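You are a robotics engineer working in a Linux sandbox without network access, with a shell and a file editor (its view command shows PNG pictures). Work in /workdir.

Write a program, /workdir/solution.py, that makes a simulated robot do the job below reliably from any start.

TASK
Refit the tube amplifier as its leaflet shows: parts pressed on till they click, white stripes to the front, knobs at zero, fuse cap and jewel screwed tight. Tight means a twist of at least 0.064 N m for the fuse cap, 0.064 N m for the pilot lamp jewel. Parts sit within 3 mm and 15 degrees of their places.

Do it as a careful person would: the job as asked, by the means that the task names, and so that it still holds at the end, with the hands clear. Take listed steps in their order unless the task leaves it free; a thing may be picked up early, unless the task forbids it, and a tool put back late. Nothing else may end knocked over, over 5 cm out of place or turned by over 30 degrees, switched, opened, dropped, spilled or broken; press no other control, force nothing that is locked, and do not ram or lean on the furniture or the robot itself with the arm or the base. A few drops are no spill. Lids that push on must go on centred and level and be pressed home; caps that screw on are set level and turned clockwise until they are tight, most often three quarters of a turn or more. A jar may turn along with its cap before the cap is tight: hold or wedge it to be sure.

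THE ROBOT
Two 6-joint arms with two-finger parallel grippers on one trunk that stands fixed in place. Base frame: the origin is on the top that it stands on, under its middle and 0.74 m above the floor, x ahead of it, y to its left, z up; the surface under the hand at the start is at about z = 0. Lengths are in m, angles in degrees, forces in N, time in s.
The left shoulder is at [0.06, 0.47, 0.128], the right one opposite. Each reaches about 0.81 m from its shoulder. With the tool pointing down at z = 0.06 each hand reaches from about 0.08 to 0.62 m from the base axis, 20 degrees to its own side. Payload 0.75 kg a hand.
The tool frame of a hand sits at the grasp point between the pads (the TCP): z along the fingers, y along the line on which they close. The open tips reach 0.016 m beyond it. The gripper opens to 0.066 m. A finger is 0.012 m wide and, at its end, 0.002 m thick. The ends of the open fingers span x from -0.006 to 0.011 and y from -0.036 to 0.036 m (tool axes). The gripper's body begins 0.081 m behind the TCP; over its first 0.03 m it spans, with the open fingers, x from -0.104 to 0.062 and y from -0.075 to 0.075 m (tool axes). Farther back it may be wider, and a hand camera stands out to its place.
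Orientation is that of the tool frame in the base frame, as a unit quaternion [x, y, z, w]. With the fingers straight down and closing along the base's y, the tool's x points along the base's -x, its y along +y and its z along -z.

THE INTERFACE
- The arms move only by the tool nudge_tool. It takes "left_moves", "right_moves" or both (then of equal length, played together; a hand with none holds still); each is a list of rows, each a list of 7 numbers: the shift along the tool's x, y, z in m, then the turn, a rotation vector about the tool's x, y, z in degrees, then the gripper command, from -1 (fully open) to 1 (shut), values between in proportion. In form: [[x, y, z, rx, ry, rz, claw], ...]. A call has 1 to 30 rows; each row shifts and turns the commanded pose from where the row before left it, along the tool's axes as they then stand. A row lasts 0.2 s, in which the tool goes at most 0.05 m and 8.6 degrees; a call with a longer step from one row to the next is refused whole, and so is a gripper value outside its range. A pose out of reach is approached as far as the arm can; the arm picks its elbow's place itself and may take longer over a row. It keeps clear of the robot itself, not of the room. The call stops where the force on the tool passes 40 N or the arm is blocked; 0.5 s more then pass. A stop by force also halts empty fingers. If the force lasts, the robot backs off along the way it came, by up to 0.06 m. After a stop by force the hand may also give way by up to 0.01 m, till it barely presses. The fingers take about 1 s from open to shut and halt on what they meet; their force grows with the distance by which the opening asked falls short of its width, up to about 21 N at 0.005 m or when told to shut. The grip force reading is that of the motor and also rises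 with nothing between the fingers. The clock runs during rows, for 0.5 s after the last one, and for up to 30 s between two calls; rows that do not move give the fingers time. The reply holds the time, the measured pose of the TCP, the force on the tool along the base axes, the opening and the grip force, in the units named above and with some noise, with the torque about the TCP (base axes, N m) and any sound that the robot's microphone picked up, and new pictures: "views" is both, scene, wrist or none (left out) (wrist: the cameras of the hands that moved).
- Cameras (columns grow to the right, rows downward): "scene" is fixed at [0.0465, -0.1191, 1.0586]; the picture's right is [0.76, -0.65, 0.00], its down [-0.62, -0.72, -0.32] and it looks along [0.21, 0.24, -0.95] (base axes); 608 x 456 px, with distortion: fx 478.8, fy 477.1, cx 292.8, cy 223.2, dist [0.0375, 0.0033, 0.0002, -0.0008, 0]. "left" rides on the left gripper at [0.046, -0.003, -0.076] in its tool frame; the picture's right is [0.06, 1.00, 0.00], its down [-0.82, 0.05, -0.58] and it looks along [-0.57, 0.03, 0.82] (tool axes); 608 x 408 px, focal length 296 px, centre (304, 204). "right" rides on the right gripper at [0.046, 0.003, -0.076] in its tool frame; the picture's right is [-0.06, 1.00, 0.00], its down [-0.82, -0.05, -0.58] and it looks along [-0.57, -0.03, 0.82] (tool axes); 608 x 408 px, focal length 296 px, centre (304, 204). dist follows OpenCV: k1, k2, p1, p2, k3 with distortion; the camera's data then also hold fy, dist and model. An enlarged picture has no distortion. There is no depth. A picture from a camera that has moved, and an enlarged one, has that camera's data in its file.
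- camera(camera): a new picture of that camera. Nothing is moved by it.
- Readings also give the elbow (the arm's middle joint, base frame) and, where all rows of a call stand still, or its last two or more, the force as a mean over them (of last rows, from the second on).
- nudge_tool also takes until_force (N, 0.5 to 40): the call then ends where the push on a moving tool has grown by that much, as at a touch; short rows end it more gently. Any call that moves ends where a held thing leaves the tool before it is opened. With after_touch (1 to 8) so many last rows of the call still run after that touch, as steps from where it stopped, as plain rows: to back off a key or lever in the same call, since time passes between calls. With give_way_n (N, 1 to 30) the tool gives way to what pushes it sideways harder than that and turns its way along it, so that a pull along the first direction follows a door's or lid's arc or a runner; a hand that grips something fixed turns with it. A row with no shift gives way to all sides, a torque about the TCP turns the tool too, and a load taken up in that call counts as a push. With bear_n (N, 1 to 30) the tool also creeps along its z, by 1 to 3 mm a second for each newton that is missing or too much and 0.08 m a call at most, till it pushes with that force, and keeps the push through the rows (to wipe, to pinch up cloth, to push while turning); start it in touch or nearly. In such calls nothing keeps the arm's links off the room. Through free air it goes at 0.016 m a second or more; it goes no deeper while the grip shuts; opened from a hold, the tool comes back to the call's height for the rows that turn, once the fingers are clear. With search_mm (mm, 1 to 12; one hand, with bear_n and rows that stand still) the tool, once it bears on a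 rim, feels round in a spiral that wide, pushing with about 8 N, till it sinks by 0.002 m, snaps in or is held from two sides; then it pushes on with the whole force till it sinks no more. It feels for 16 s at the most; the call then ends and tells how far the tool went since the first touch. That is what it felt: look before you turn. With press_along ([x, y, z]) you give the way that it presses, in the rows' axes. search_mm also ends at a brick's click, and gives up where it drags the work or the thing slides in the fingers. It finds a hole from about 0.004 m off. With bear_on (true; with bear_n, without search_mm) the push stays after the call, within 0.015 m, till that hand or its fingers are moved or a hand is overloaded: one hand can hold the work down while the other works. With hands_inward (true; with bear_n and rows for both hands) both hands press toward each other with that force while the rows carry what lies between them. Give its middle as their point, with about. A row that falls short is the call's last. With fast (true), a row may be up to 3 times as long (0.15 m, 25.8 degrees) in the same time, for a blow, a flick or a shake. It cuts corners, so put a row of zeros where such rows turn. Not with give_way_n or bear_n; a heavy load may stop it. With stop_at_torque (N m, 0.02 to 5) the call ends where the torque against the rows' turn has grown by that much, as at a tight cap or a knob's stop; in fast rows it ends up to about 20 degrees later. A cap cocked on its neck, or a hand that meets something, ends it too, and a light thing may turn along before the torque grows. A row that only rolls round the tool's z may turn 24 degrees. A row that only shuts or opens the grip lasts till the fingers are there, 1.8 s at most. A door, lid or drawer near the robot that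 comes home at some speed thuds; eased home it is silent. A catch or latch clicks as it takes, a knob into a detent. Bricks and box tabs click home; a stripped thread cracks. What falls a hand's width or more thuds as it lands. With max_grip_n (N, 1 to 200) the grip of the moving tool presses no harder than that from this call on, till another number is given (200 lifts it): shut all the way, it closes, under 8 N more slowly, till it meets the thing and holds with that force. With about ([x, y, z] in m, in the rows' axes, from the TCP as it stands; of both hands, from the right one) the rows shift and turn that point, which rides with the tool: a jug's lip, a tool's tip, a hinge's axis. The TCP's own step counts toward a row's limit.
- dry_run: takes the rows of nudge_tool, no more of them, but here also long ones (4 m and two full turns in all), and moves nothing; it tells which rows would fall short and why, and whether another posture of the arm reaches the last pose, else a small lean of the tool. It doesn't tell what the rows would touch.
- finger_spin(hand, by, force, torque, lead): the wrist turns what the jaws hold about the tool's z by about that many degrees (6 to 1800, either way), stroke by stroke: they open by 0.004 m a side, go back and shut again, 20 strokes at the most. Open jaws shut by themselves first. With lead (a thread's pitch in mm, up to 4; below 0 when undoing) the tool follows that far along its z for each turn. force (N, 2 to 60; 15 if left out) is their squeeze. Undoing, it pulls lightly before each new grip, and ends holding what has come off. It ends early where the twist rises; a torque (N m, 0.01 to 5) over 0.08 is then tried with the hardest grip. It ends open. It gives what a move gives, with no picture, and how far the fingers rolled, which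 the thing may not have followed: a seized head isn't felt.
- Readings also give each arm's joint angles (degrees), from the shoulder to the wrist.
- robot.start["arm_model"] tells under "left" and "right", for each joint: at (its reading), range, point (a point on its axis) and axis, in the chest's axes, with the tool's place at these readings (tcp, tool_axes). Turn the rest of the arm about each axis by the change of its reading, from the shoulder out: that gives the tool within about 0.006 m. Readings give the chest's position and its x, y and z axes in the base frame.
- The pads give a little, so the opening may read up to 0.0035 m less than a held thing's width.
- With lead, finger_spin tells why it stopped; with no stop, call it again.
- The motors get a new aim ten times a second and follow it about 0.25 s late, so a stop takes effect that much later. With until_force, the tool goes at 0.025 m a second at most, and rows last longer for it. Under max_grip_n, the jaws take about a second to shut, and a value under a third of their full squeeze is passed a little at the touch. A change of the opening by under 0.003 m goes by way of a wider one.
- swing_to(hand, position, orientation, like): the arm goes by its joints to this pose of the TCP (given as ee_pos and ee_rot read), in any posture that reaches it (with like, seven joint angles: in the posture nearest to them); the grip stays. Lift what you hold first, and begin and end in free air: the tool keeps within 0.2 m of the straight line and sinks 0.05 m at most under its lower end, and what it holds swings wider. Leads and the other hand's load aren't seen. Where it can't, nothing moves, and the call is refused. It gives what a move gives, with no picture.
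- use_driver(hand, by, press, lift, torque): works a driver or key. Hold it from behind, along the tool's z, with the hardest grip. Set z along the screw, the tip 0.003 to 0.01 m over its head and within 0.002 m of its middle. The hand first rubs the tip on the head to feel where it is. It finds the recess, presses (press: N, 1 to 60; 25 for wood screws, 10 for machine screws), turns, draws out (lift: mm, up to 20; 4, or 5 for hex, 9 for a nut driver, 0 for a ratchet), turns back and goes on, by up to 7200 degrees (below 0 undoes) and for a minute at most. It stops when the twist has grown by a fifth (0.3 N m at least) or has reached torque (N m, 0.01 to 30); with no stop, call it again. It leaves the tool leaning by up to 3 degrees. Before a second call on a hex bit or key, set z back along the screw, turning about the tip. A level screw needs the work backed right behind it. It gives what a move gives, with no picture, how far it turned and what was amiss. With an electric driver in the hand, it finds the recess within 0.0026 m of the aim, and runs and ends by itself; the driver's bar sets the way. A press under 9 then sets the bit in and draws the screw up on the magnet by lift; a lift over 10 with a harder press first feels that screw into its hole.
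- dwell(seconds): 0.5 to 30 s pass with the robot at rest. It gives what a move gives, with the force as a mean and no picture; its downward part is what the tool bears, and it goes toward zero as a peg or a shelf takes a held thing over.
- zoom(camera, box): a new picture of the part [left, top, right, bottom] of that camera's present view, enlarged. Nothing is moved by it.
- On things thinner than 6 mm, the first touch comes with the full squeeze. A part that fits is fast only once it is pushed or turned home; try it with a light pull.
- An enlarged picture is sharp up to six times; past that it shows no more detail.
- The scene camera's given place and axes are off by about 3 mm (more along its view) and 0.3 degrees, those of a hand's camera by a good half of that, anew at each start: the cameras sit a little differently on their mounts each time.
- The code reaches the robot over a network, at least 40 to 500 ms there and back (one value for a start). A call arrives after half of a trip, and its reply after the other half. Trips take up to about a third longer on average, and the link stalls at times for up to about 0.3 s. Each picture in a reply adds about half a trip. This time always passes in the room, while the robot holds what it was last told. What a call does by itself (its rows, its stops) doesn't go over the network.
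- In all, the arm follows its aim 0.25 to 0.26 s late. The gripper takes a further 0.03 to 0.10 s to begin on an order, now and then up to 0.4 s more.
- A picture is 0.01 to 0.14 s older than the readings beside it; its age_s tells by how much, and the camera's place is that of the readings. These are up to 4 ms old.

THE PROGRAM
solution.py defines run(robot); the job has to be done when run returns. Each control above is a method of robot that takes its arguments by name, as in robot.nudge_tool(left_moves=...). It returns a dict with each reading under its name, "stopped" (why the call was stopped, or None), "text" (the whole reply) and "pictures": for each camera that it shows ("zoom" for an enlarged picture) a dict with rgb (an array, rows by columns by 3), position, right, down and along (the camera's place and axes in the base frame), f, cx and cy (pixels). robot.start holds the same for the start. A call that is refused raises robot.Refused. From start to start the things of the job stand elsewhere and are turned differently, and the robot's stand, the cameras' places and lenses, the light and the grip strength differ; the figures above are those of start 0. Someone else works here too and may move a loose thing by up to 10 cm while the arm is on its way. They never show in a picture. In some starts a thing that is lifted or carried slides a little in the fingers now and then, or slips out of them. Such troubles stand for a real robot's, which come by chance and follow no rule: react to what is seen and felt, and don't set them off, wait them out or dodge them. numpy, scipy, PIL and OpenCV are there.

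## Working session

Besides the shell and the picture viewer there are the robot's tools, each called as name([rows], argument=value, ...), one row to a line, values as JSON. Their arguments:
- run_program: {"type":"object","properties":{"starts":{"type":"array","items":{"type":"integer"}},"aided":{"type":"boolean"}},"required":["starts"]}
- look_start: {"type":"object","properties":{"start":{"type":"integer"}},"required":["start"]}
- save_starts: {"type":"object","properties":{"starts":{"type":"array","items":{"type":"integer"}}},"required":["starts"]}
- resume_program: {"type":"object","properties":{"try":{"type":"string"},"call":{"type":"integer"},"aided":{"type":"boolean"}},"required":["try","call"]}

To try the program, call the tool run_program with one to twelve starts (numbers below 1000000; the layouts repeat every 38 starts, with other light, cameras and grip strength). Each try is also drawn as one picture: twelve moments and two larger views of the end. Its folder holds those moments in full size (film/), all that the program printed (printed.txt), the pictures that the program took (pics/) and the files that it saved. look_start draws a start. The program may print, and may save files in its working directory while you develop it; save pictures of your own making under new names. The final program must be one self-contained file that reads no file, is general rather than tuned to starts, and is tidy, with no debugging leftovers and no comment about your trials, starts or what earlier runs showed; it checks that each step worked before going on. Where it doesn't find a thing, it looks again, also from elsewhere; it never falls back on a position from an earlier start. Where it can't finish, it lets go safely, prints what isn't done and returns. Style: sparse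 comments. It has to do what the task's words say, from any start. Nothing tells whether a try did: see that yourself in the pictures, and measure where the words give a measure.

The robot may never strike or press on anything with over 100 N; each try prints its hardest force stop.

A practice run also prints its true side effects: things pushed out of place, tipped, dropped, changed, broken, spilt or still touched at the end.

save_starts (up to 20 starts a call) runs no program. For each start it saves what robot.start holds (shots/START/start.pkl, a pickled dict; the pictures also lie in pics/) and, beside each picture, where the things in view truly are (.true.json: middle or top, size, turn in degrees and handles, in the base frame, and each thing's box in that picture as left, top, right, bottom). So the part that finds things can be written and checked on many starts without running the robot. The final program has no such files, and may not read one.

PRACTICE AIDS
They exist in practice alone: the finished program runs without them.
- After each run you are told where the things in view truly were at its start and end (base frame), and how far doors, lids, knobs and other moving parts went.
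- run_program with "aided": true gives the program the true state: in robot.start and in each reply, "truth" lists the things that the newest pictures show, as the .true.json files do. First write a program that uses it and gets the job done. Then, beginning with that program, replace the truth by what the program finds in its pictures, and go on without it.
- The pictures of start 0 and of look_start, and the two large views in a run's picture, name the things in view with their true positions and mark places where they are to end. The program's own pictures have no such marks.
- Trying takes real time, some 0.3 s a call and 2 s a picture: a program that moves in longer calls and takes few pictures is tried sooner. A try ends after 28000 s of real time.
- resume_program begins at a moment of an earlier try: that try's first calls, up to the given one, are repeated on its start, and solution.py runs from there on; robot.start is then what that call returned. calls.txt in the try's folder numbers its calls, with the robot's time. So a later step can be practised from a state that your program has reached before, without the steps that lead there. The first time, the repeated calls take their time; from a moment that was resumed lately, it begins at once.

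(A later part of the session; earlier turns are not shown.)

```bash
cd /workdir; cat src/b_print.py
```

```text
# Sections of a finger (mm): height above the TCP, span along x, thickness.
FINGER = np.array([(-16, -3.5, 8.5, 2), (0, -9, 14, 10), (20, -16, 21, 20), (45, -25, 30, 27), (55, -18, 22, 27), (75, -18, 22, 27)])
BODY = [(-18, 22, 75, 75), (42, 64, 12, 72), (-34, 64, 22, 97), (-110, -34, 26, 97), (-35, 35, 35, 150), (-35, 35, 35, 190)]


def finger(opening, side):
    h = np.r_[-16:44:4., 45, 55, 65, 75]
    x0, x1, thick = (np.interp(h, FINGER[:, 0], column)[:, None] for column in FINGER[:, 1:].T)
    along, across = np.array([0, .25, .5, .75, 1, 0, .25, .5, .75, 1, 0, 1]), np.repeat([0, 1, .5], [5, 5, 2])
    return np.stack(np.broadcast_arrays(x0 + (x1 - x0) * along, side * (500 * opening + thick * across), -h[:, None]), -1).reshape(-1, 3) / 1000


@lru_cache(64)
def hand_points(opening):
    plates = [[(x, y, -h) for x in np.linspace(x0, x1, int((x1 - x0) / 10) + 2) for y in np.linspace(-w, w, int(w / 5) + 2)]
              for x0, x1, w, h in BODY]
    return np.concatenate([finger(opening, -1), finger(opening, 1), np.concatenate(plates) / 1000])


def arm_hulls(sign, q):
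    T, elbow, wrist, _ = chain(sign, q)
    joints, cube = [shoulder(sign) * [1, 1, 0], shoulder(sign), elbow, wrist], corners([-.035] * 3, [.035] * 3)
    return [np.r_[a + cube, b + cube] for a, b in zip(joints, joints[1:])] + [apply(T, hand_points(.066))]


# ---------------------------------------------------------------- pictures

def lookup(image, U):
    flat = np.resize(U.astype(np.float32), (-(-U[..., 0].size // 1024), 1024, 2))
    out = cv2.remap(image, flat, None, cv2.INTER_LINEAR, borderMode=cv2.BORDER_REPLICATE)
    return out.reshape(-1, *image.shape[2:])[:U[..., 0].size].reshape(*U.shape[:-1], *image.shape[2:])


class View:
    """A picture with its camera; T is the camera's pose in the frame being worked in."""

    def __init__(self, pic, T, q=None):
        self.rgb, self.T, self.q = np.ascontiguousarray(pic['rgb'], np.uint8), T, q
        self.K = np.array([[pic['f'], 0, pic['cx'] - .5], [0, pic['f'], pic['cy'] - .5], [0, 0, 1]])
        self.floor = np.float32(.08 * np.percentile(self.grey[::4, ::4], 85) + 1)
        self.blocks, self.wood = [], None
        self.open = np.ones((len(self.rgb) // 4 + 1, self.rgb.shape[1] // 4 + 1), np.uint8)

    def cover(self, points):
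        """Leave out what lies behind the hull of these points."""
        hull = cv2.convexHull(np.int32(np.clip(self.project(points), -1e4, 1e4) / 4))
        cv2.fillConvexPoly(self.open, hull, 0)

    @property
    def grey(self):
        return cv2.transform(self.rgb.astype(np.float32), np.full((1, 3), 1 / 3))

    @lru_cache(8)
    def layer(self, level):
        return cv2.GaussianBlur(cv2.log(self.rgb + self.floor), (0, 0), 2 ** (level / 2))

    @lru_cache(8)
    def crests(self, level, spread):
        """Edges of any contrast, as vectors of twice their angle."""
        sigma, add = 2 ** (level / 2), np.ones((1, 3))
        gx, gy = (cv2.Sobel(self.layer(level), -1, i, 1 - i, scale=sigma / 3.2) for i in (1, 0))
        xx, yy, xy = (cv2.transform(a * b, add) for a, b in ((gx, gx), (gy, gy), (gx, gy)))
        field = np.dstack([xx - yy, 2 * xy]) / (cv2.dilate(xx + yy, np.ones((2 * round(1.5 * sigma) + 1,) * 2)) + .0012)[..., None]
        return cv2.GaussianBlur(field, (0, 0), spread) * np.float32(np.hypot(1, spread / (.7 * sigma)))

    def sample(self, U, blur):
        """Logarithm of the colour at these pixels."""
        return lookup(self.layer(round(2 * np.log2(max(blur, .6)))), U)

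    def project(self, X, T=None):
        T = self.T if T is None else T
        c = (np.asarray(X) - T[:3, 3]) @ T[:3, :3]
        return c[..., :2] / np.maximum(c[..., 2:], 1e-3) * self.K[0, 0] + self.K[:2, 2]

    def rays(self, U):
        U = (np.asarray(U) - self.K[:2, 2]) / self.K[0, 0]
        return unit(np.concatenate([U, np.ones_like(U[..., :1])], -1) @ self.T[:3, :3].T)

    def inside(self, U, margin=1):
        return ((U >= margin) & (U <= np.array(self.rgb.shape[1::-1]) - 1 - margin)).all(-1)

    def shows(self, U):
        return self.inside(U) & (lookup(self.open, U / 4) > 0)


def reported(pic):
    return pose(Rot.from_matrix(np.array([pic['right'], pic['down'], pic['along']]).T).as_matrix(), pic['position'])


def enlarge(robot, camera, T, points, margin):
    """An enlarged picture of these points from a camera at pose T."""
    lens, c = robot.start['pictures'][camera], apply(inv(T), points)
    U = c[:, :2] / np.maximum(c[:, 2:], 1e-3) * lens['f'] + [lens['cx'], lens['cy']]
    size = np.array(lens['rgb'].shape[1::-1])
    half = size / 2 * np.clip((np.ptp(U, axis=0) * (1 + margin) / size).max(), 1 / 6, .98)
    middle = np.clip((U.min(0) + U.max(0)) / 2, half, size - half)
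    return robot.zoom(camera=camera, box=[int(v) for v in np.r_[middle - half, middle + half]])['pictures']['zoom']


def corners(low, high):
    return np.array([[x, y, z] for x in (low[0], high[0]) for y in (low[1], high[1]) for z in (low[2], high[2])])


def vertex(y):
    return .5 * (y[0] - y[2]) / np.minimum(y[0] - 2 * y[1] + y[2], -1e-9)


# ---------------------------------------------------------------- the chassis and its print

DECK = .056
DIALS, FRONT_ROW = [-125, -84, -43, -2, 39], 66
WORDS = [('POWER', -112.3, -28.3, 7.73), ('POWER', -52.3, -28.3, 7.73), ('RECTIFIER', 7.8, -28.35, 6.63),
         ('PREAMP', -112.2, 31.55, 7.3), ('PREAMP', -57.15, 31.55, 7.3), ('PREAMP', -2.1, 31.5, 7.3),
         ('FILTER', 57.7, 39.5, 7.58), ('FILTER', 115.6, 39.5, 7.58), ('GAIN', -125.1, 88.55, 7.2),
         ('BASS', -84.2, 88.55, 7.2), ('MIDDLE', -43.25, 88.55, 7.44), ('TREBLE', -2.3, 88.55, 7.44),
         ('VOLUME', 38.75, 88.4, 7.11), ('PILOT', 82.65, 88.4, 7.2), ('FUSE 2', 121.15, 88.45, 6.96)]
ARROWS = [(-112, -35.1), (-52, -35.1), (8, -35.1), (57.9, 32.75), (115.8, 32.75)]
ADVANCE = dict(zip('ABCDEFGILMNOPRSTUVW 012', [.722, .722, .722, .722, .667, .611, .778, .278, .611, .833, .722, .778,
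                                               .667, .722, .667, .611, .722, .667, .944, .278, .556, .556, .556]))


def on_deck(u, v, h=0):
    """Chassis frame (m) from millimetres to the right, to the front and up from the deck's middle."""
    return np.array([-v, -u, h]) / 1000


def lettering(text, em):
    out = np.zeros((round(.7 * em), round(sum(ADVANCE[c] for c in text) * em)), np.float32)
    x = 0
    for c in text:
        if c != ' ':
            glyph = cv2.putText(np.zeros((200, 200), np.uint8), c, (30, 160), cv2.FONT_HERSHEY_SIMPLEX, 5, 255, 25)
            a, b, w, h = cv2.boundingRect(glyph)
            i = round(x + em * (.01 if c in 'ATVW' else .04 if c in 'COGS012' else .067))
            j = round(x + em * (ADVANCE[c] - (.067 if c in 'IMNU' else .01 if c in 'ATVW' else .035)))
            out[:, i:j] = cv2.resize(glyph[b:b + h, a:a + w], (j - i, len(out)), interpolation=cv2.INTER_AREA) / 255
        x += ADVANCE[c] * em
    return out


class Print:
    """The white print on the deck, used to tell where a camera is."""
    U, V = 180, 125

    def __init__(self):
        s = 12
        sheet = np.zeros((2 * self.V * s, 2 * self.U * s), np.float32)

        def fill(points):
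            cv2.fillConvexPoly(sheet, np.int32(np.round(((np.array(points) + [self.U, self.V]) * s - .5) * 16)), 1., shift=4)

        def write(text, u, v, em):
            w = lettering(text, em * s)
            x, y = round((u + self.U) * s - w.shape[1] / 2), round((v + self.V) * s - w.shape[0] / 2)
            sheet[y:y + w.shape[0], x:x + w.shape[1]] = w
            return w.shape[1] / s

        self.large, self.small = [], []
        for text, u, v, em in WORDS:
            w = write(text, u, v, em)
            self.large.append((u, v, w / 2 + 1, 4))
            self.small += [(u + k * w / 4, v, w / 4 + .5, 3.8) for k in (-1, 1)]
        for u, v in ARROWS:
            fill([(u, v - 2.9), (u + 3.3, v + 2.7), (u - 3.3, v + 2.7)])
            self.small.append((u, v + .8, 5, 3))
        for u in DIALS:
            write('0', u - 14, 79.9, 6.9)
            write('10', u + 13.2, 79.9, 5.7)
            for k in range(-5, 6):
                d = np.array([np.sin(rad(27 * k)), -np.cos(rad(27 * k))])
                n, c, r = d[::-1] * [.45, -.45], np.array([u, FRONT_ROW + .05]), 14.5 if k % 5 else 15.6
                fill([c + 12.2 * d + n, c + r * d + n, c + r * d - n, c + 12.2 * d - n])
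            self.large += [(u, 53, 13, 4.5), (u, 79.3, 17, 4.8)]
            self.small += [(u, 53.2, 8, 3.8), (u - 12.7, 64, 3.3, 8.5), (u + 12.7, 64, 3.3, 8.5),
                           (u - 12.4, 78.7, 4.8, 5), (u + 12.4, 78.7, 5, 5)]
        self.sheets = {k: cv2.GaussianBlur(cv2.resize(sheet, None, fx=k / s, fy=k / s, interpolation=cv2.INTER_AREA),
                                           (0, 0), max(.7, .45 * k)) for k in (1, 2, 4)}

    @staticmethod
    def flatten(view, T, s, U, V):
        A = np.array([[0, -1 / s, V - .5 / s], [-1 / s, 0, U - .5 / s], [0, 0, 1000]]) / 1000
        H = view.K @ inv(T)[:3][:, [0, 1, 3]] @ A
        return cv2.warpPerspective(view.grey, H, (2 * U * s, 2 * V * s), flags=cv2.WARP_INVERSE_MAP | cv2.INTER_CUBIC), H

    def match(self, view, T, s, patches, reach, least):
        flat, H = self.flatten(view, T, s, self.U, self.V)
        r, X, U = int(np.ceil(reach * s)), [], []
        for u, v, a, b in patches:
            x0, x1, y0, y1 = [round(t * s) for t in (u - a + self.U, u + a + self.U, v - b + self.V, v + b + self.V)]
            h = H @ np.array([[x0, x1, x0, x1], [y0, y0, y1, y1], [1, 1, 1, 1]])
            if h[2].min() <= 0 or not view.inside((h[:2] / h[2]).T).all():
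                continue
            m = cv2.matchTemplate(flat[y0 - r:y1 + r, x0 - r:x1 + r], self.sheets[s][y0:y1, x0:x1], cv2.TM_CCOEFF_NORMED)
            _, score, _, (j, k) = cv2.minMaxLoc(m)
            if score > least and 0 < j < 2 * r and 0 < k < 2 * r:
                c = np.array([x0 + x1 - 1, y0 + y1 - 1]) / 2
                h = H @ np.r_[c + [j - r + vertex(m[k, j - 1:j + 2]), k - r + vertex(m[k - 1:k + 2, j])], 1]
                U.append(h[:2] / h[2])
                X.append(on_deck((c[0] + .5) / s - self.U, (c[1] + .5) / s - self.V))
        return np.array(X), np.array(U)

    def locate(self, view, guess, rough=False, doubt=None):
        """The camera's pose in the chassis frame with its covariance, or None."""
        stages = [(1, self.large, 16, .6, 1.5), (2, self.large, 6, .6, .7)] if rough else [(2, self.large, 5, .7, .5)]
        sigma = np.repeat(doubt or ([.05, .01] if rough else [.006, .002]), 3)
        T = guess
        for s, patches, reach, least, noise in stages + [(2, self.small, 2.5, .7, .3), (4, self.small, 1, .75, .12)]:
            X, U = self.match(view, T, s, patches, reach, least)
            if len(X) < (3 if patches is self.large else 5):
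                if rough or patches is self.small:
                    return None
                continue
            noise *= (view.K[0, 0] / 296) ** .8
            for scale in (32, 16, 8, 4, 2, 2, 2):
                r, J = jacobian(lambda x: (view.project(X, shifted(T, x)) - U).ravel() / noise, np.zeros(6))
                miss = norm(r.reshape(-1, 2), axis=1)
                w = np.repeat((1 + (miss / scale) ** 2) ** -2, 2)
                A = J.T @ (J * w[:, None])
                T = shifted(T, -np.linalg.solve(A + np.diag(sigma ** -2), J.T @ (w * r) + gap(T, guess) / sigma ** 2))
        good = (miss < 3).sum()
        if good < max(10 if rough else 5, .65 * len(miss)):
            return None
        return T, inv(A + np.diag(sigma ** -2) / 100), good

    def search(self, view):
        """Rough pose of the chassis in the view's frame."""
        def band(im):
            im = cv2.GaussianBlur(im, (0, 0), 2)
            return cv2.resize(im - cv2.GaussianBlur(im, (0, 0), 6), None, fx=.5, fy=.5, interpolation=cv2.INTER_AREA)

        marks, found, light = band(self.sheets[1][25:-25, 25:-25]), [], view.grey.mean()
        for yaw in range(-42, 43, 3):
            C = pose(rz(rad(yaw)), [.36, .03, DECK])
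            flat = self.flatten(view, inv(C) @ view.T, 1, 340, 270)[0]
            ground = cv2.morphologyEx(flat, cv2.MORPH_OPEN, np.ones((5, 5)))
            thin = np.clip((flat - ground) / (np.abs(ground) + .12 * light), 0, .6)
            _, score, _, (j, k) = cv2.minMaxLoc(cv2.matchTemplate(band(thin), marks, cv2.TM_CCORR))
            found.append((score, C @ pose(p=on_deck(2 * j + 155 - 340, 2 * k + 100 - 270))))
        return [C for _, C in sorted(found, key=lambda t: -t[0])[:4]]
```

```bash
cd /workdir; tail -25 runs/029_start115/dev.txt; grep -n "jewel" -A30 runs/029_start120/dev.txt | sed -n 1,70p | cut -c1-200; ls runs/029_start115 | head -20; cat tools/kv.py tools/layouts.py tools/sum.py
```

```text
refit [ 0.02  0.72  0.    1.2   0.3  -0.56] wide 0.75 score 0.73
pnp [-0.5   0.24 -0.02]
refit [ 0.11 -0.07 -0.    0.09 -0.01 -0.15] wide 0.73 score 0.73
hover [-0.14  0.58 -0.56 -0.35 -0.39  1.93]
plunge 0 aim [0. 0.] at [1.13 0.26] depth 4.3 
press 0 -0.7 heard: snap
check bulb [-1.24  0.04 -2.18] score 0.55  heard: snap cpu 53
===== fuse 0 left cost 17.2 pitch -32 [0.32 0.17 0.  ]  t 711
examine fuse [ 0.   -0.58  2.25  0.72] score 0.81
grip fuse w 5.0 [-0.72  0.68  1.75 -0.82 -0.11 -0.66]
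Traceback (most recent call last):
  File "solution.py", line 1733, in run
    if kind in COVERS and not job.bench.seated(kind, k) or not job.fit_part(kind, k):
                                                               ~~~~~~~~~~~~^^^^^^^^^
  File "solution.py", line 1700, in fit_part
    if not self.take(move):
           ~~~~~~~~~^^^^^^
  File "solution.py", line 1472, in take
    arm.lift(.02 if part.hole else .008)
    ~~~~~~~~^^^^^^^^^^^^^^^^^^^^^^^^^^^^
  File "solution.py", line 929, in lift
    self.follow(self.column(self.tool(), self.tool()[2, 3] + height)[1:], step, rest, free=False)
                ~~~~~~~~~~~~~~~~~~~~~~~~~~~~~~~~~~~~~~~~~~~~~~~~~~~~^^^^
TypeError: 'NoneType' object is not subscriptable

218:===== jewel 0 right cost 12.2 pitch 0 [ 0.47 -0.18  0.  ]  t 1172
219:examine jewel [ 0.    0.03  0.44 -0.49] score 0.61
220:grip jewel w 22.8 [ 0.23  0.18  0.18 -0.21  0.75 -0.2 ]
221-pnp [-0.16 -0.02 -0.53]
222-refit [-0.21 -0.53 -0.   -1.24 -0.79 -0.86] wide 0.49 score 0.49
223-pnp [-0.14 -0.05 -0.62]
224-refit [ 0.02 -0.25 -0.   -0.09 -0.03  0.02] wide 0.52 score 0.52
225-hover [-0.16  0.18 -0.15 -0.13 -0.65 -0.62]
226-hover [-0.07 -0.2   0.23  0.33  0.42  1.09]
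227-hover [-0.12  0.03 -0.17  0.19 -0.08 -0.52]
228-plunge 0 aim [0. 0.] at [-0.75  1.64] depth 1.4 
229-refit [-0.13 -0.87 -0.   -0.86  0.01  0.15] wide 0.59 score 0.60
230-hover [-0.21  0.03  0.11 -0.08 -0.44  0.94]
231-plunge 1 aim [0. 0.] at [-0.62  1.87] depth 1.6 
232-refit [ 0.34 -1.16  0.   -0.33 -0.06  2.36] wide 0.55 score 0.55
233-hover [-0.79 -0.14  0.53 -1.24 -1.27 -2.6 ]
234-plunge 2 aim [0. 0.] at [-1.27 -1.06] depth 0.0 
235-refit [ 0.51 -1.15  0.   -0.07 -0.15  2.05] wide 0.52 score 0.52
236-hover [-0.06  0.38  0.08 -1.09 -0.7  -1.75]
237-plunge 3 aim [0. 0.] at [-1.54  1.  ] depth -0.1 
238-refit [-0.13 -2.36 -0.   -1.12  0.1   1.06] wide 0.52 score 0.51
239-hover [-0.44 -1.15  1.23  0.1   0.76 -0.82]
240-plunge 4 aim [0.25 0.  ] at [-0.37  0.85] depth -0.3 
241-refit [-0.23 -1.09 -0.   -0.96  0.14  0.2 ] wide 0.54 score 0.52
242-hover [-0.25 -0.63  0.7   0.75  0.71  1.8 ]
243-plunge 5 aim [ 0.25 -0.25] at [-0.44  1.04] depth -2.0 
244-refit [-0.08 -0.66  0.   -1.18  0.03  1.72] wide 0.57 score 0.54
245-hover [ 0.11 -0.54  0.35  0.23  1.02  2.35]
246-plunge 6 aim [ 0.25 -0.25] at [1.22 1.09] depth -4.8 
247-refit [-0.28 -1.76  0.   -4.51 -0.12  7.18] wide 0.60 score 0.60
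248-  !! t1327 stopped in row 1 (right hand): the held thing left the tool; the commanded pose is now the measured one stopped in row 1 (right hand): the held thing left the tool; the commanded pose i
249-TROUBLE stopped in row 1 (right hand): the held thing left the tool; the commanded pose is now the measured one
250:SURVEY k080 34 views; missing ['jewel'] scores [0.69 0.68 0.68 0.67 0.67 0.58]
251:TROUBLE no jewel is seen
252-===== cap 0 right cost 10.5 pitch 16 [ 0.35 -0.29  0.  ] stage t 1406
253-examine cap [ 0.   -0.32  0.39 -0.02] score 0.49
254-grip cap w 22.3 [-0.25  0.69 -0.7  -0.65 -0.24 -1.56]
255-refit [ 1.03 -0.09  0.   -0.29 -0.87  0.8 ] wide 0.50 score 0.48
256-hover [-0.22  0.51 -0.77  0.96  0.03  0.01]
257-set down short 4.6
258-===== cap 0 right cost 4.2 pitch 0 [0.16 0.   0.  ]  t 1460
259-examine cap [ 0.   -0.46 -0.71  1.62] score 0.46
260-grip cap w 21.4 [-0.03 -0.14 -0.29 -0.2   0.13 -1.46]
261-pnp [-0.61 -0.64 -0.  ]
262-refit [-0.25 -0.24 -0.    0.31 -0.75  0.45] wide 0.43 score 0.41
263-pnp [-0.63 -0.37  0.05]
264-refit [-0.39  0.3   0.   -0.18 -0.06  0.57] wide 0.42 score 0.40
265-hover [-0.11 -0.61  0.38  0.74 -0.34 -1.46]
266-hover [ 0.23  0.35 -0.44  0.13  0.22 -0.57]
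267-plunge 0 aim [0. 0.] at [-0.35 -0.46] depth 4.3 
268-roll range 18 52
269-stroke 17 True [-0.29 -0.2  -0.35] w 21.8 0.03  t1502
270-stroke 86 True [-1.41  0.41  0.43] w 23.5 0.02  t1510
271-stroke 156 True [-2.52  0.76  0.54] w 21.6 0.02  t1514
272-stroke 225 True [-1.58  0.4   0.67] w 23.5 -0.01  t1519
273-stroke 294 True [-2.13  0.43  1.  ] w 21.6 -0.01  t1524
274-stroke 363 True [-2.04  0.81 -3.25] w 23.5 -0.01  t1530
275-stroke 432 True [-1.78  0.63 -1.56] w 21.8 0.01  t1537
276-stroke 502 True [-2.86  1.01 -0.92] w 23.5 0.03  t1542
277-stroke 571 True [-2.36  0.79 -0.74] w 21.6 -0.01  t1546
278-stroke 641 True [-2.72  0.91 -0.51] w 23.5 0.01  t1552
279-stroke 710 True [-2.49  0.7  -0.21] w 21.8 0.02  t1558
280-stroke 780 True [-1.08  0.02 -0.64] w 23.5 0.02  t1567
281-stroke 849 True [-1.21  0.49 -4.91] w 21.8 0.02  t1574
calls.txt
dev.txt
film
film.png
k001_survey.pkl
k002_ex_power.pkl
k003_held_power.pkl
k004_held_power.pkl
k005_done_power.pkl
k006_ex_power.pkl
k007_held_power.pkl
k008_held_power.pkl
k009_done_power.pkl
k010_ex_rectifier.pkl
k011_held_rectifier.pkl
k012_held_rectifier.pkl
k013_done_rectifier.pkl
k014_ex_capacitor.pkl
k015_ex_capacitor.pkl
k016_held_capacitor.pkl
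import sys,glob; sys.path.insert(0,'/workdir/tools')
from amp import *
def unpack(x):
    K=x['K'];v=View(dict(rgb=cv2.imdecode(x['rgb'],1)[...,::-1],f=K[0,0],cx=K[0,2]+.5,cy=K[1,2]+.5),x['T'],x['q'])
    v.open=np.unpackbits(x['open'])[:v.open.size].reshape(v.open.shape);v.wood=x.get('wood');return v
def kload(f):
    d=pickle.load(open(f,'rb'));return unpack(d),d
def over(v,shape,Ps,cols=((0,255,0),(255,0,255)),gain=None):
    im=v.rgb.astype(np.float32);im=np.uint8(np.clip(im*(gain or 230/np.percentile(im,99)),0,255))[...,::-1].copy()
    for P,c in zip(Ps,cols):
        o=Outline(v,shape,P,.0005,0)
        for u,w in zip(o.U,o.weight):
            if w>0: cv2.circle(im,(int(round(u[0])),int(round(u[1]))),1,c,-1)
    return im
def sheet(ims,cols,out,sc=1.,crop=None):
    if crop: ims=[i[crop[1]:crop[3],crop[0]:crop[2]] for i in ims]
    ims=[cv2.resize(i,None,fx=sc,fy=sc,interpolation=cv2.INTER_AREA) for i in ims];h=max(i.shape[0] for i in ims);w=max(i.shape[1] for i in ims)
    S=np.zeros((-(-len(ims)//cols)*h,cols*w,3),np.uint8)
    for k,i in enumerate(ims): S[k//cols*h:k//cols*h+i.shape[0],k%cols*w:k%cols*w+i.shape[1]]=i
    cv2.imwrite(out,S)
def label_(im,t,x=110): return cv2.putText(im,t,(x,20),0,.6,(0,255,255),2)
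if __name__=='__main__':
    ims=[]
    for f in sys.argv[3:]:
        v,d=kload(f);ims.append(label_(over(v,SHAPES[d['kind']],[d['P']]) if 'kind' in d else v.rgb[...,::-1].copy(),f.split('start')[1][:-4]))
    sheet(ims,int(sys.argv[1]),'tmp/a.png',float(sys.argv[2]),crop=(100,0,508,408))
import json,glob,numpy as np
def things(s):
    T=[]
    for f in sorted(glob.glob(f'/workdir/shots/{s}/pics/*.true.json')):
        for t in json.load(open(f))['things']:
            if not any(u['name']==t['name'] and np.allclose(u['centre'],t['centre'],atol=.002) for u in T): T.append(t)
    return T
if __name__=='__main__':
    from collections import Counter,defaultdict
    D=defaultdict(list)
    for s in range(38):
        for t in things(s):
            p=np.array(t['centre']);dl,dr=np.hypot(p[0]-.06,p[1]-.47),np.hypot(p[0]-.06,p[1]+.47)
            D[t['name']].append((s,p[0],p[1],dl,dr,t['yaw'],t.get('tilt',0)))
    for k,v in D.items():
        v=np.array(v,float);m=np.minimum(v[:,3],v[:,4])
        print(k,len(v),'x',v[:,1].min(),v[:,1].max(),'y',v[:,2].min(),v[:,2].max(),'min dist pct',np.round(np.percentile(m,[0,10,50,75,90,100]),3),'>.57:',(m>.57).sum(),'left far',(v[:,3]>.57).sum(),'right far',(v[:,4]>.57).sum())
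    import cv2
    im=np.full((1000,1500,3),255,np.uint8);P=lambda x,y:(int(750-y*1400),int(980-x*1400))
    col={'tube shield':(0,0,0),'filter capacitor':(255,0,0),'amplifier knob':(0,160,0),'pilot bulb':(0,200,255),'fuse cap':(128,0,128),'pilot lamp jewel':(0,0,255),'tube amplifier chassis':(255,255,0),'cartridge fuse':(200,200,0)}
    for k,v in D.items():
        for r in v:
            cv2.circle(im,P(r[1],r[2]),4,col.get(k,(180,180,180)),-1)
            if min(r[3],r[4])>.57 and k in col: cv2.putText(im,str(r[0]),P(r[1],r[2]),0,.4,col[k])
    for y in (.47,-.47):
        for r in(.57,.67): cv2.circle(im,P(.06,y),int(r*1400),(150,150,150))
    cv2.imwrite('/workdir/tmp/a.png',im)
import sys,re
NUM=r'-?\d+\.\d*'
full='-a' in sys.argv
for f in [a for a in sys.argv[1:] if a!='-a']:
    out=[];cur='';odd=True;quiet=[];t=''
    def flush():
        if cur.strip(): (out if odd or full else quiet).append(cur)
    for l in open(f+'/dev.txt'):
        w=l.split()
        if not w: continue
        v=[float(x) for x in re.findall(NUM,l)]
        if l.startswith('====='):
            flush();odd=False;t=w[-1];cur='%s%s %s c%s p%s%s:'%(w[1],w[2],w[3][0],w[5],w[7],' stage' if 'stage' in l else '')
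        elif w[0]=='examine': cur+=' ex'+w[-1][1:];odd|=v[-1]<.4
        elif w[0]=='refit':
            if v[-1]<.35 or abs(v[1])>3 or max(abs(v[3]),abs(v[5]))>3: cur+=' [%.0f° %.1f %.1f %s]'%(v[1],v[3],v[5],w[-1][1:]);odd=True
        elif w[0]=='plunge': cur+=' %.1f'%v[4];odd|=int(w[1])>1
        elif w[0]=='press': cur=re.sub(r' P[^ ]*$','',cur)+' P%s:%s%s'%(w[1],w[2],'!' if 'snap' in l else '');odd|=int(w[1])>15
        elif w[0]=='SURVEY': m=l[l.index('missing')+7:l.index('scores')];cur+=' SURVEY'+m;odd=len(m)>5 or len(cur)>20
        elif w[0]=='check': cur+=' =%.1f'%v[2]+(' m'+w[w.index('mark')+1] if 'mark' in w else '');odd|=abs(v[2])>2.5 or 'pop' in l
        elif w[0]=='roll': cur+=' roll%s+%s'%(w[2],w[3])
        elif w[0]=='tighten': cur+=' tight%s/%s%s'%(w[4],w[1],'?' if w[2]=='True' else '');odd=True
        elif w[0] in('shield','fuse') or w[0]=='set': cur+=' s%s'%v[0];odd|=(v[0]>4 if w[0]!='set' else not 1<v[0]<6.5)
        elif w[0] in('TROUBLE','travel','Traceback','NOTE') or w[0]=='!!' and 'torque' not in l: cur+=' <'+l.strip()[:60]+'>';odd=True
    flush();print('#',f[-12:],'t',t,'plain',len(quiet),'|',open(f+'/printed.txt').read().replace('not done: ','-').replace('\n',' ')[:150] if f!='tmp' else '')
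    for c in out: print('  ',c[:330])
```

```bash
cd /workdir; python tools/sum.py runs/029_start11[46789] runs/029_start12[1-5] | cut -c1-220
```

```text
# 029_start114 t 1640 plain 22 | 
   bulb0 l c0.7 p0: ex.78 3.4 P5:0.2! <!! t852  heard: pop> =0.8
   fuse0 l c1.9 p-8: ex.71 4.6 s2.5 =-0.6
   jewel0 l c12.1 p0: ex.65 2.5 roll12+10 tight1035/3.5 =0.7
   cap0 r c6.6 p0: ex.45 3.5 roll22+42 tight1162/3.6 =1.4
   knob4 l c2.5 p8: ex.76 7.1 P20:-2.2! =-0.3 m-8
# 029_start116 t 1866 plain 18 | 
   capacitor0 r c0.2 p0: <travel cost 0.31 miss 8> ex.71 0.9 4.0 P5:-0.6! =-1.2 m0
   capacitor1 l c2.4 p8: ex.62 <travel cost 0.22 miss 8> <travel cost 0.22 miss 10> -0.3 0.5 3.5 P10:-0.1! =0.1 m-2
   bulb0 l c1.3 p-8: ex.75 2.5 P20:-0.8! =-0.9
   jewel0 r c12.2 p0: ex.68 2.1 2.2 roll5+20 <!! t1225  heard: pop> tight1181/6.6 =1.6
   cap0 r c6.0 p0: ex.49 3.4 roll22+20 tight1108/1.6 =1.2
   knob1 r c4.8 p16: ex.72 1.6 [3° 0.6 -0.3 .61] 9.4 P0:-1.0! =-0.3 m-0
   knob4 l c2.5 p8: ex.78 2.4 P20:-1.5! =-0.6 m-7
# 029_start117 t 1474 plain 22 | 
   jewel0 r c9.1 p0: ex.64 2.5 roll12+10 tight1129/9.6 =0.1
   cap0 r c7.7 p0: ex.52 4.2 roll20+45 tight1182/0.4 =0.8
   knob0 l c0.8 p0: ex.74 1.8 [3° 0.7 -0.2 .67] 6.1 P5:-0.5! =-0.2 m0
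# 029_start118 t 1746 plain 20 | 
   bulb0 l c1.5 p-8: ex.77 <travel cost 0.22 miss 12> -0.4 3.6 P5:-0.6! =-0.7
   jewel0 r c17.6 p-8 stage: ex.63 s7.3
   jewel0 r c12.1 p0: ex.64 5.0 roll18+12 <!! t1148  heard: pop> tight1268/1.3 =-0.2
   cap0 r c6.0 p0: ex.42 5.0 roll37+0 tight1124/4.5 =0.6
# 029_start119 t 1689 plain 22 | 
   capacitor0 r c4.2 p-16: ex.75 [-1° 0.9 -3.6 .71] 4.4 P0:-1.1! =-1.5 m2
   jewel0 r c12.1 p0: ex.63 1.7 1.6 1.0 1.9 roll12+7 tight1152/4.5 =-0.6
   cap0 r c9.0 p0: ex.50 2.8 roll22+45 tight1101/5.4 =1.0
# 029_start121 t 1581 plain 18 | 
   rectifier0 l c1.4 p8: ex.62 [-0° -0.2 -0.1 .34] 6.0 P10:-0.5! =0.8
   capacitor0 l c8.8 p24: ex.68 -0.2 2.3 P10:6.9 4.9 P0:-0.4! =-0.7 m-1
   fuse0 l c7.2 p16: ex.62 1.8 2.8 3.3 s0.8 =-0.1
   jewel0 r c9.1 p0: ex.54 2.1 2.7 roll5+20 tight1135/12.8 =1.0
   cap0 r c6.2 p0: ex.45 2.9 roll28+45 tight1152/2.7 =1.6
# 029_start122 t 1803 plain 23 | 
   capacitor0 l c8.6 p24: ex.73 0.9 -0.3 1.9 0.8 7.5 P0:-0.4! =-0.2 m-0
   jewel0 r c11.8 p0: ex.63 2.0 2.2 roll12+7 tight1249/2.7 =-0.3
   cap0 r c7.0 p0: <travel cost 0.18 miss 8> ex.05 <TROUBLE the cap is not where it was seen> SURVEY [] 
   cap0 r c12.9 p0: ex.46 4.2 roll12+28 tight1128/2.8 =-0.0
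   knob0 r c5.0 p0 stage: ex.75 <travel cost 0.75 miss 1> s3.9
# 029_start123 t 1741 plain 20 | -bulb 0 -jewel 0 
   capacitor0 r c0.0 p0: <travel cost 0.13 miss 11> ex.64 1.0 4.6 P5:-0.4! =-0.5 m-0
   capacitor1 r c0.7 p0: ex.61 2.7 P10:9.2 [-4° -3.3 -0.4 .65] 2.6 P10:7.5 [-10° -7.9 -2.7 .66] 3.6 P24:1.7 <!! t600  heard: pop> 2.5 P0:3.5! <!! t612  heard: pop> =0.0 m1
   shield1 r c6.7 p-8 stage: <travel cost 0.20 miss 11> ex.80 s3.8
   bulb0 l c2.2 p-8: ex.28 <TROUBLE the bulb is not where it was seen> SURVEY [] 
   bulb0 l c2.3 p-8: ex.33 <TROUBLE the bulb was missed>
   cap0 r c4.2 p0: ex.52 2.7 roll12+52 tight1205/11.2 =1.1
# 029_start124 t 2202 plain 16 | 
   power0 l c0.0 p0: <travel cost 0.16 miss 8> ex.58 3.8 P15:-0.9! =-0.6
   capacitor0 l c8.7 p24: ex.67 <travel cost 0.21 miss 12> 1.6 -0.3 0.8 1.5 1.3 2.1 -0.3 1.4 0.3 0.2 -0.2 2.3 P10:-0.3! =-0.4 m1
   shield0 l c1.8 p8: ex.73 <!! t775  heard: pop> s-1.3 P5:-1.5! =0.7
   bulb0 l c1.3 p-8: ex.78 <travel cost 0.22 miss 13> 2.6 P10:6.3 3.0 P0:-1.4! =0.2
   fuse0 l c6.7 p-16: ex.69 <travel cost 0.13 miss 14> <travel cost 0.13 miss 24> 6.8 s-4.7 =-1.0
   jewel0 r c12.2 p0: ex.66 <!! t1254  heard: pop> 2.1 1.1 2.5 roll0+18 tight1200/10.2 =-2.2
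   cap0 r c7.9 p0: ex.03 <TROUBLE the cap is not where it was seen> SURVEY [] 
   cap0 r c10.9 p0: ex.40 3.0 roll15+30 tight1053/2.7 =1.7
   knob0 l c1.3 p0: ex.78 1.8 1.7 4.7 P5:-1.0! =-0.9 m0
   knob2 r c1.6 p8: <travel cost 1.11 miss 3> ex.73 7.4 P5:-1.1! =-1.3 m2
   knob3 r c4.2 p8: ex.76 <travel cost 0.19 miss 13> <travel cost 0.19 miss 8> 1.4 8.8 P0:-0.9! =-0.4 m-0
# 029_start125 t 1236 plain 18 | -bulb 0 -jewel 0 
   capacitor0 l c8.4 p24: ex.72 <travel cost 0.21 miss 11> 3.4 P10:-0.8! =-1.0 m-1
   shield2 r c6.5 p0 stage: ex.84 <travel cost 1.78 miss 4> s2.7
   bulb0 l c2.0 p8: ex.29 <TROUBLE the bulb is not where it was seen> SURVEY [] 
   bulb0 l c2.7 p-8: ex.30 <TROUBLE the bulb is not where it was seen>
   cap0 r c4.2 p0: ex.52 3.1 roll45+28 tight1138/2.7 =1.4
   knob4 l c6.8 p-16 stage: <travel cost 0.12 miss 9> ex.87 s4.5
```

```bash
cd /workdir; for s in 114 116 118 124; do echo "## $s"; grep -n -B7 -A4 "heard: pop" runs/029_start$s/dev.txt | cut -c1-150 | awk 'NR<=26'; done; echo; grep -n -A32 "===== capacitor 1" runs/029_start123/dev.txt | cut -c1-140
```

```text
## 114
169-refit [-0.11 -0.06  0.   -0.1  -0.16  0.09] wide 0.64 score 0.64
170-pnp [-0.07 -0.46  0.06]
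171-refit [-0.02  0.03  0.   -0.04 -0.    0.07] wide 0.61 score 0.65
172-hover [-0.04 -0.12 -0.15  0.22 -0.34  0.43]
173-plunge 0 aim [0. 0.] at [ 0.1  -0.24] depth 3.4 
174-press 0 1.3 
175-press 5 0.2 heard: snap
176:  !! t852  heard: pop
177:check bulb [ 0.22 -0.49  0.84] score 0.58  heard: snapheard: popheard: snap cpu 59
178-===== fuse 0 left cost 1.9 pitch -8 [0.26 0.3  0.  ]  t 855
179-examine fuse [ 0.    0.1   0.08 -0.17] score 0.71
180-grip fuse w 5.1 [ 0.09 -0.08 -0.07 -0.14 -0.38  0.11]
181-pnp [ 0.43 -0.51  0.13]
182-refit [-0.35 -0.07 -0.   -0.18 -0.04  0.25] wide 0.63 score 0.64
183-pnp [ 0.2  -0.5   0.09]
184-refit [-0.    0.03 -0.   -0.02  0.01  0.06] wide 0.64 score 0.64
185-hover [ 0.1  -0.25 -0.26  0.03 -0.22 -1.07]
186:plunge 0 aim [0. 0.] at [ 0.2 -0.5] depth 4.6 heard: snapheard: popheard: snap
187-fuse short 2.5
188:check fuse [-0.05 -0.63 -0.63] score 0.37  heard: snapheard: popheard: snap cpu 60
189-===== jewel 0 right cost 18.1 pitch 16 [ 0.54 -0.09  0.  ] stage t 893
190-examine jewel [ 0.    0.52 -0.52  1.02] score 0.61
191-grip jewel w 21.4 [-0.22  0.05  0.13 -0.18  0.18  0.12]
192-refit [ 0.77  0.83 -0.   -0.01  0.09 -0.79] wide 0.58 score 0.58
## 116
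228-stroke 246 True [ 0.79 -0.79 -1.64] w 21.8 0.04  t1192
229-stroke 270 True [ 0.69 -0.84 -1.61] w 23.5 0.04  t1196
230-stroke 294 True [ 1.44 -1.26 -1.85] w 21.8 0.02  t1201
231-stroke 319 True [ 0.42 -0.84 -1.85] w 23.5 0.03  t1206
232-stroke 343 True [ 1.23 -1.12 -2.07] w 21.8 0.04  t1211
233-stroke 367 True [ 1.17 -0.99 -2.21] w 23.5 0.08  t1216
234-stroke 391 True [ 0.21 -0.76 -2.13] w 21.8 0.02  t1220
235:  !! t1225  heard: pop
236:stroke 415 True [ 3.08 -1.55 -1.13] w 23.2 0.09 heard: pop t1225
237:stroke 440 True [-0.26 -0.67 -1.03] w 22.4 -0.01 heard: pop t1232
238:stroke 464 True [-2.32 -0.43 -0.79] w 23.0 0.05 heard: pop t1236
239:stroke 488 True [ 0.28 -1.01 -0.59] w 22.4 0.04 heard: pop t1241
240:stroke 513 True [-0.86 -0.57 -0.05] w 22.7 0.02 heard: pop t1245
241:stroke 537 True [ 0.58 -0.79 -2.26] w 23.0 0.07 heard: pop t1250
242:stroke 561 True [ 3.24 -1.7  -3.34] w 21.8 0.06 heard: pop t1255
243:stroke 585 True [ 0.18 -0.72 -3.22] w 23.5 -0.01 heard: pop t1260
244:stroke 610 True [-0.03 -0.66 -3.48] w 21.8 0.04 heard: pop t1265
245:stroke 634 True [-0.15 -0.7  -3.65] w 23.5 0.01 heard: pop t1270
246:stroke 658 True [ 0.1  -0.67 -3.48] w 21.8 0.04 heard: pop t1274
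247:stroke 682 True [-0.94 -0.56 -3.76] w 23.5 0.04 heard: pop t1279
248:stroke 707 True [-0.08 -0.75 -3.89] w 21.8 0.02 heard: pop t1283
249:stroke 731 True [ 0.09 -0.66 -3.98] w 23.5 0.0 heard: pop t1288
250:stroke 755 True [ 0.56 -0.93 -3.87] w 21.8 0.04 heard: pop t1292
251:stroke 779 True [-0.34 -0.59 -3.97] w 23.5 0.05 heard: pop t1297
252:stroke 803 True [-0.17 -0.69 -4.04] w 21.8 0.01 heard: pop t1302
253:stroke 827 True [-0.86 -0.4  -4.13] w 23.5 0.01 heard: pop t1307
## 118
204-stroke 17 True [ 0.9  -0.27 -1.75] w 22.8 0.05  t1120
205-stroke 47 True [ 0.46 -0.18 -0.57] w 22.4 0.01  t1127
206-stroke 76 True [ 0.74 -0.14 -0.79] w 23.2 0.01  t1130
207-stroke 105 True [ 0.66 -0.21 -1.3 ] w 21.7 0.01  t1135
208-stroke 134 True [ 0.46 -0.13 -1.44] w 23.2 0.01  t1138
209-stroke 164 True [ 0.19 -0.01 -1.68] w 22.8 0.06  t1142
210-stroke 193 True [ 1.45 -0.3  -1.7 ] w 22.8 0.04  t1146
211:  !! t1148  heard: pop
212:stroke 222 True [ 0.43 -0.01 -1.97] w 23.6 0.06 heard: pop t1150
213:stroke 251 True [-0.12  0.34 -2.14] w 21.7 0.05 heard: pop t1154
214:stroke 281 True [ 0.3   0.1  -2.23] w 23.6 0.02 heard: pop t1158
215:stroke 310 True [ 0.79 -0.16 -2.33] w 22.4 0.0 heard: pop t1163
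216:stroke 339 True [ 0.21 -0.05 -2.18] w 23.2 -0.01 heard: pop t1167
217:stroke 368 True [ 1.4  -0.5  -2.01] w 21.7 0.01 heard: pop t1172
218:stroke 397 True [ 0.79 -0.23 -2.24] w 23.6 0.02 heard: pop t1175
219:stroke 426 True [ 1.34 -0.49 -2.4 ] w 22.0 0.03 heard: pop t1180
220:stroke 456 True [ 0.69 -0.06 -2.22] w 23.2 0.03 heard: pop t1185
221:stroke 485 True [ 0.9  -0.15 -2.3 ] w 22.0 -0.03 heard: pop t1190
222:stroke 514 True [ 0.74 -0.12 -2.63] w 23.2 -0.01 heard: pop t1194
223:stroke 543 True [ 1.05 -0.41 -2.49] w 22.4 0.01 heard: pop t1199
224:stroke 573 True [ 0.43 -0.09 -2.58] w 22.8 0.05 heard: pop t1203
225:stroke 602 True [-0.15  0.18 -2.5 ] w 23.2 0.01 heard: pop t1207
226:stroke 631 True [ 0.84 -0.15 -2.74] w 21.7 0.02 heard: pop t1211
227:stroke 661 True [ 0.76 -0.11 -2.63] w 23.6 0.03 heard: pop t1215
228:stroke 691 True [ 1.69 -0.48 -2.59] w 22.0 0.02 heard: pop t1220
229:stroke 720 True [ 0.59 -0.01 -2.87] w 23.2 0.04 heard: pop t1224
## 124
138-refit [ 0.16 -0.14  0.    0.55 -0.8   0.84] wide 0.64 score 0.64
139-pnp [-0.28 -0.03  0.23]
140-refit [ 0.02 -0.04 -0.   -0.04 -0.03  0.01] wide 0.63 score 0.63
141-hover [ 0.25 -0.06 -0.01 -0.46  0.15 -1.42]
142-hover [-0.35  0.02  0.16 -0.22 -0.71  0.54]
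143-hover [ 0.12  0.03 -0.04 -0.29  0.61 -0.88]
144-hover [-0.07 -0.21 -0.06  0.66  0.01  0.69]
145:  !! t775  heard: pop
146-hover [ 0.13 -0.15 -0.    0.22  0.03 -0.74]
147:shield short -1.3 heard: pop
148:press 0 -0.3 heard: pop
149:press 5 -1.5 heard: popheard: snap
150:check shield [-0.82  0.39  0.69] score 0.61  heard: popheard: snap cpu 52
151-===== shield 1 right cost 6.6 pitch 0 [ 0.5  -0.19  0.  ] stage t 798
152-examine shield [ 0.   -1.26 -1.53  1.72] score 0.84
153-grip shield w 27.3 [ 0.08  0.4  -0.07 -0.82  0.29 -2.01]
154-refit [ 0.05 -0.29 -0.   -1.91  0.54  0.1 ] wide 0.91 score 0.91
--
234-examine jewel [ 0.   -1.18 -2.58  0.1 ] score 0.66
235-grip jewel w 22.1 [-0.    0.04  0.13 -0.47 -0.81 -0.73]
236-pnp [ 0.02 -1.29 -0.28]
237-refit [ 0.08 -0.32 -0.   -2.02  0.51 -0.18] wide 0.53 score 0.53
238-pnp [ 0.21 -1.39 -0.25]
239-refit [-0.08 -0.18 -0.   -0.08  0.03  0.04] wide 0.56 score 0.56
240-hover [-0.09 -0.32 -0.2  -0.18  0.19 -0.44]
241:  !! t1254  heard: pop

55:===== capacitor 1 left cost 16.7 pitch -32 [0.49 0.03 0.  ] stage t 415
56-examine capacitor [-0.15  0.14 -0.61 -0.11] score 0.73
57-grip capacitor w 33.8 [ 0.01  0.19  0.27 -1.03  0.23 -0.77]
58-refit [ 0.18  0.5   0.    0.79  0.83 -0.26] wide 0.74 score 0.74
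59-hover [ 0.19  0.21  0.07  0.38  0.06 -0.99]
60-set down short 3.3
61:===== capacitor 1 right cost 0.7 pitch 0 [ 0.16 -0.    0.  ]  t 466
62-examine capacitor [-86.82   1.49  -0.26  -0.3 ] score 0.63
63:===== capacitor 1 right cost 0.7 pitch 0 [ 0.16 -0.   -0.  ]  t 481
64-examine capacitor [ 0.   -0.73 -0.72 -0.12] score 0.61
65-grip capacitor w 33.5 [-0.16 -0.06 -0.08  0.27 -0.71 -1.64]
66-pnp [-0.13 -0.11  0.13]
67-refit [-0.52  0.28  0.   -0.07  0.12 -0.36] wide 0.60 score 0.59
68-pnp [-0.03 -0.07 -0.  ]
69-refit [-0.36 -0.11  0.   -0.17  0.41  0.04] wide 0.61 score 0.62
70-hover [ 0.24 -0.13  0.32 -0.08 -0.04  0.93]
71-plunge 0 aim [0. 0.] at [0.27 0.51] depth 2.7 
72-press 0 9.3 
73-press 5 9.3 
74-press 10 9.2 
75-refit [ 0.32 -3.65 -0.   -3.26  0.35 -0.41] wide 0.65 score 0.65
76-hover [ 0.01 -0.01  0.4  -0.02  0.13 -1.06]
77-plunge 1 aim [-0.25 -0.25] at [1.43 0.53] depth 2.6 
78-press 0 8.5 
79-press 5 8.4 
80-press 10 7.5 
81-refit [ 13.24  -9.81 -84.38  -7.92   0.19  -2.71] wide 0.66 score 0.66
82-hover [ 0.1  -0.07 -0.2   0.52 -1.14  0.53]
83-plunge 2 aim [-0.25 -0.5 ] at [ 1.99 -1.26] depth 3.6 
84-press 0 2.4 
85-press 5 2.1 
86-press 10 2.0 
87-press 15 2.0 
88-press 20 1.8 
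89-press 24 1.7 
90-  !! t600  heard: pop
91-refit [ 0.   -1.54  0.   -0.71 -0.48 -0.24] wide 0.78 score 0.78
92-hover [ 0.03 -0.27  0.19  0.3  -0.38 -0.99]
93-plunge 3 aim [-0.25 -0.5 ] at [2.21 0.59] depth 2.5 heard: pop
94-press 0 3.5 heard: popheard: snap
95-  !! t612  heard: pop
```

```bash
cd /workdir; ls runs/029_start114 | grep -v pkl; grep -n "pop" runs/029_start114/calls.txt | head; sed -n 1,5p runs/029_start114/calls.txt | cut -c1-300; awk '$0 ~ /8[45][0-9]\.[0-9]/' runs/029_start114/calls.txt | cut -c1-200 | head -20
```

```text
calls.txt
dev.txt
film
film.png
pics
printed.txt
solution.py
1 1.7 s nudge_tool
2 3.5 s nudge_tool
3 7.5 s nudge_tool
4 7.7 s camera
5 11.7 s nudge_tool
506 840.0 s nudge_tool
507 840.1 s camera
508 840.4 s zoom
509 842.4 s nudge_tool
510 842.5 s camera
511 842.8 s zoom
512 844.7 s nudge_tool
513 845.7 s nudge_tool
514 847.2 s nudge_tool
515 848.9 s nudge_tool
516 850.7 s nudge_tool
517 852.2 s nudge_tool
518 853.3 s nudge_tool
519 854.9 s nudge_tool
520 855.1 s zoom
521 857.0 s nudge_tool
```

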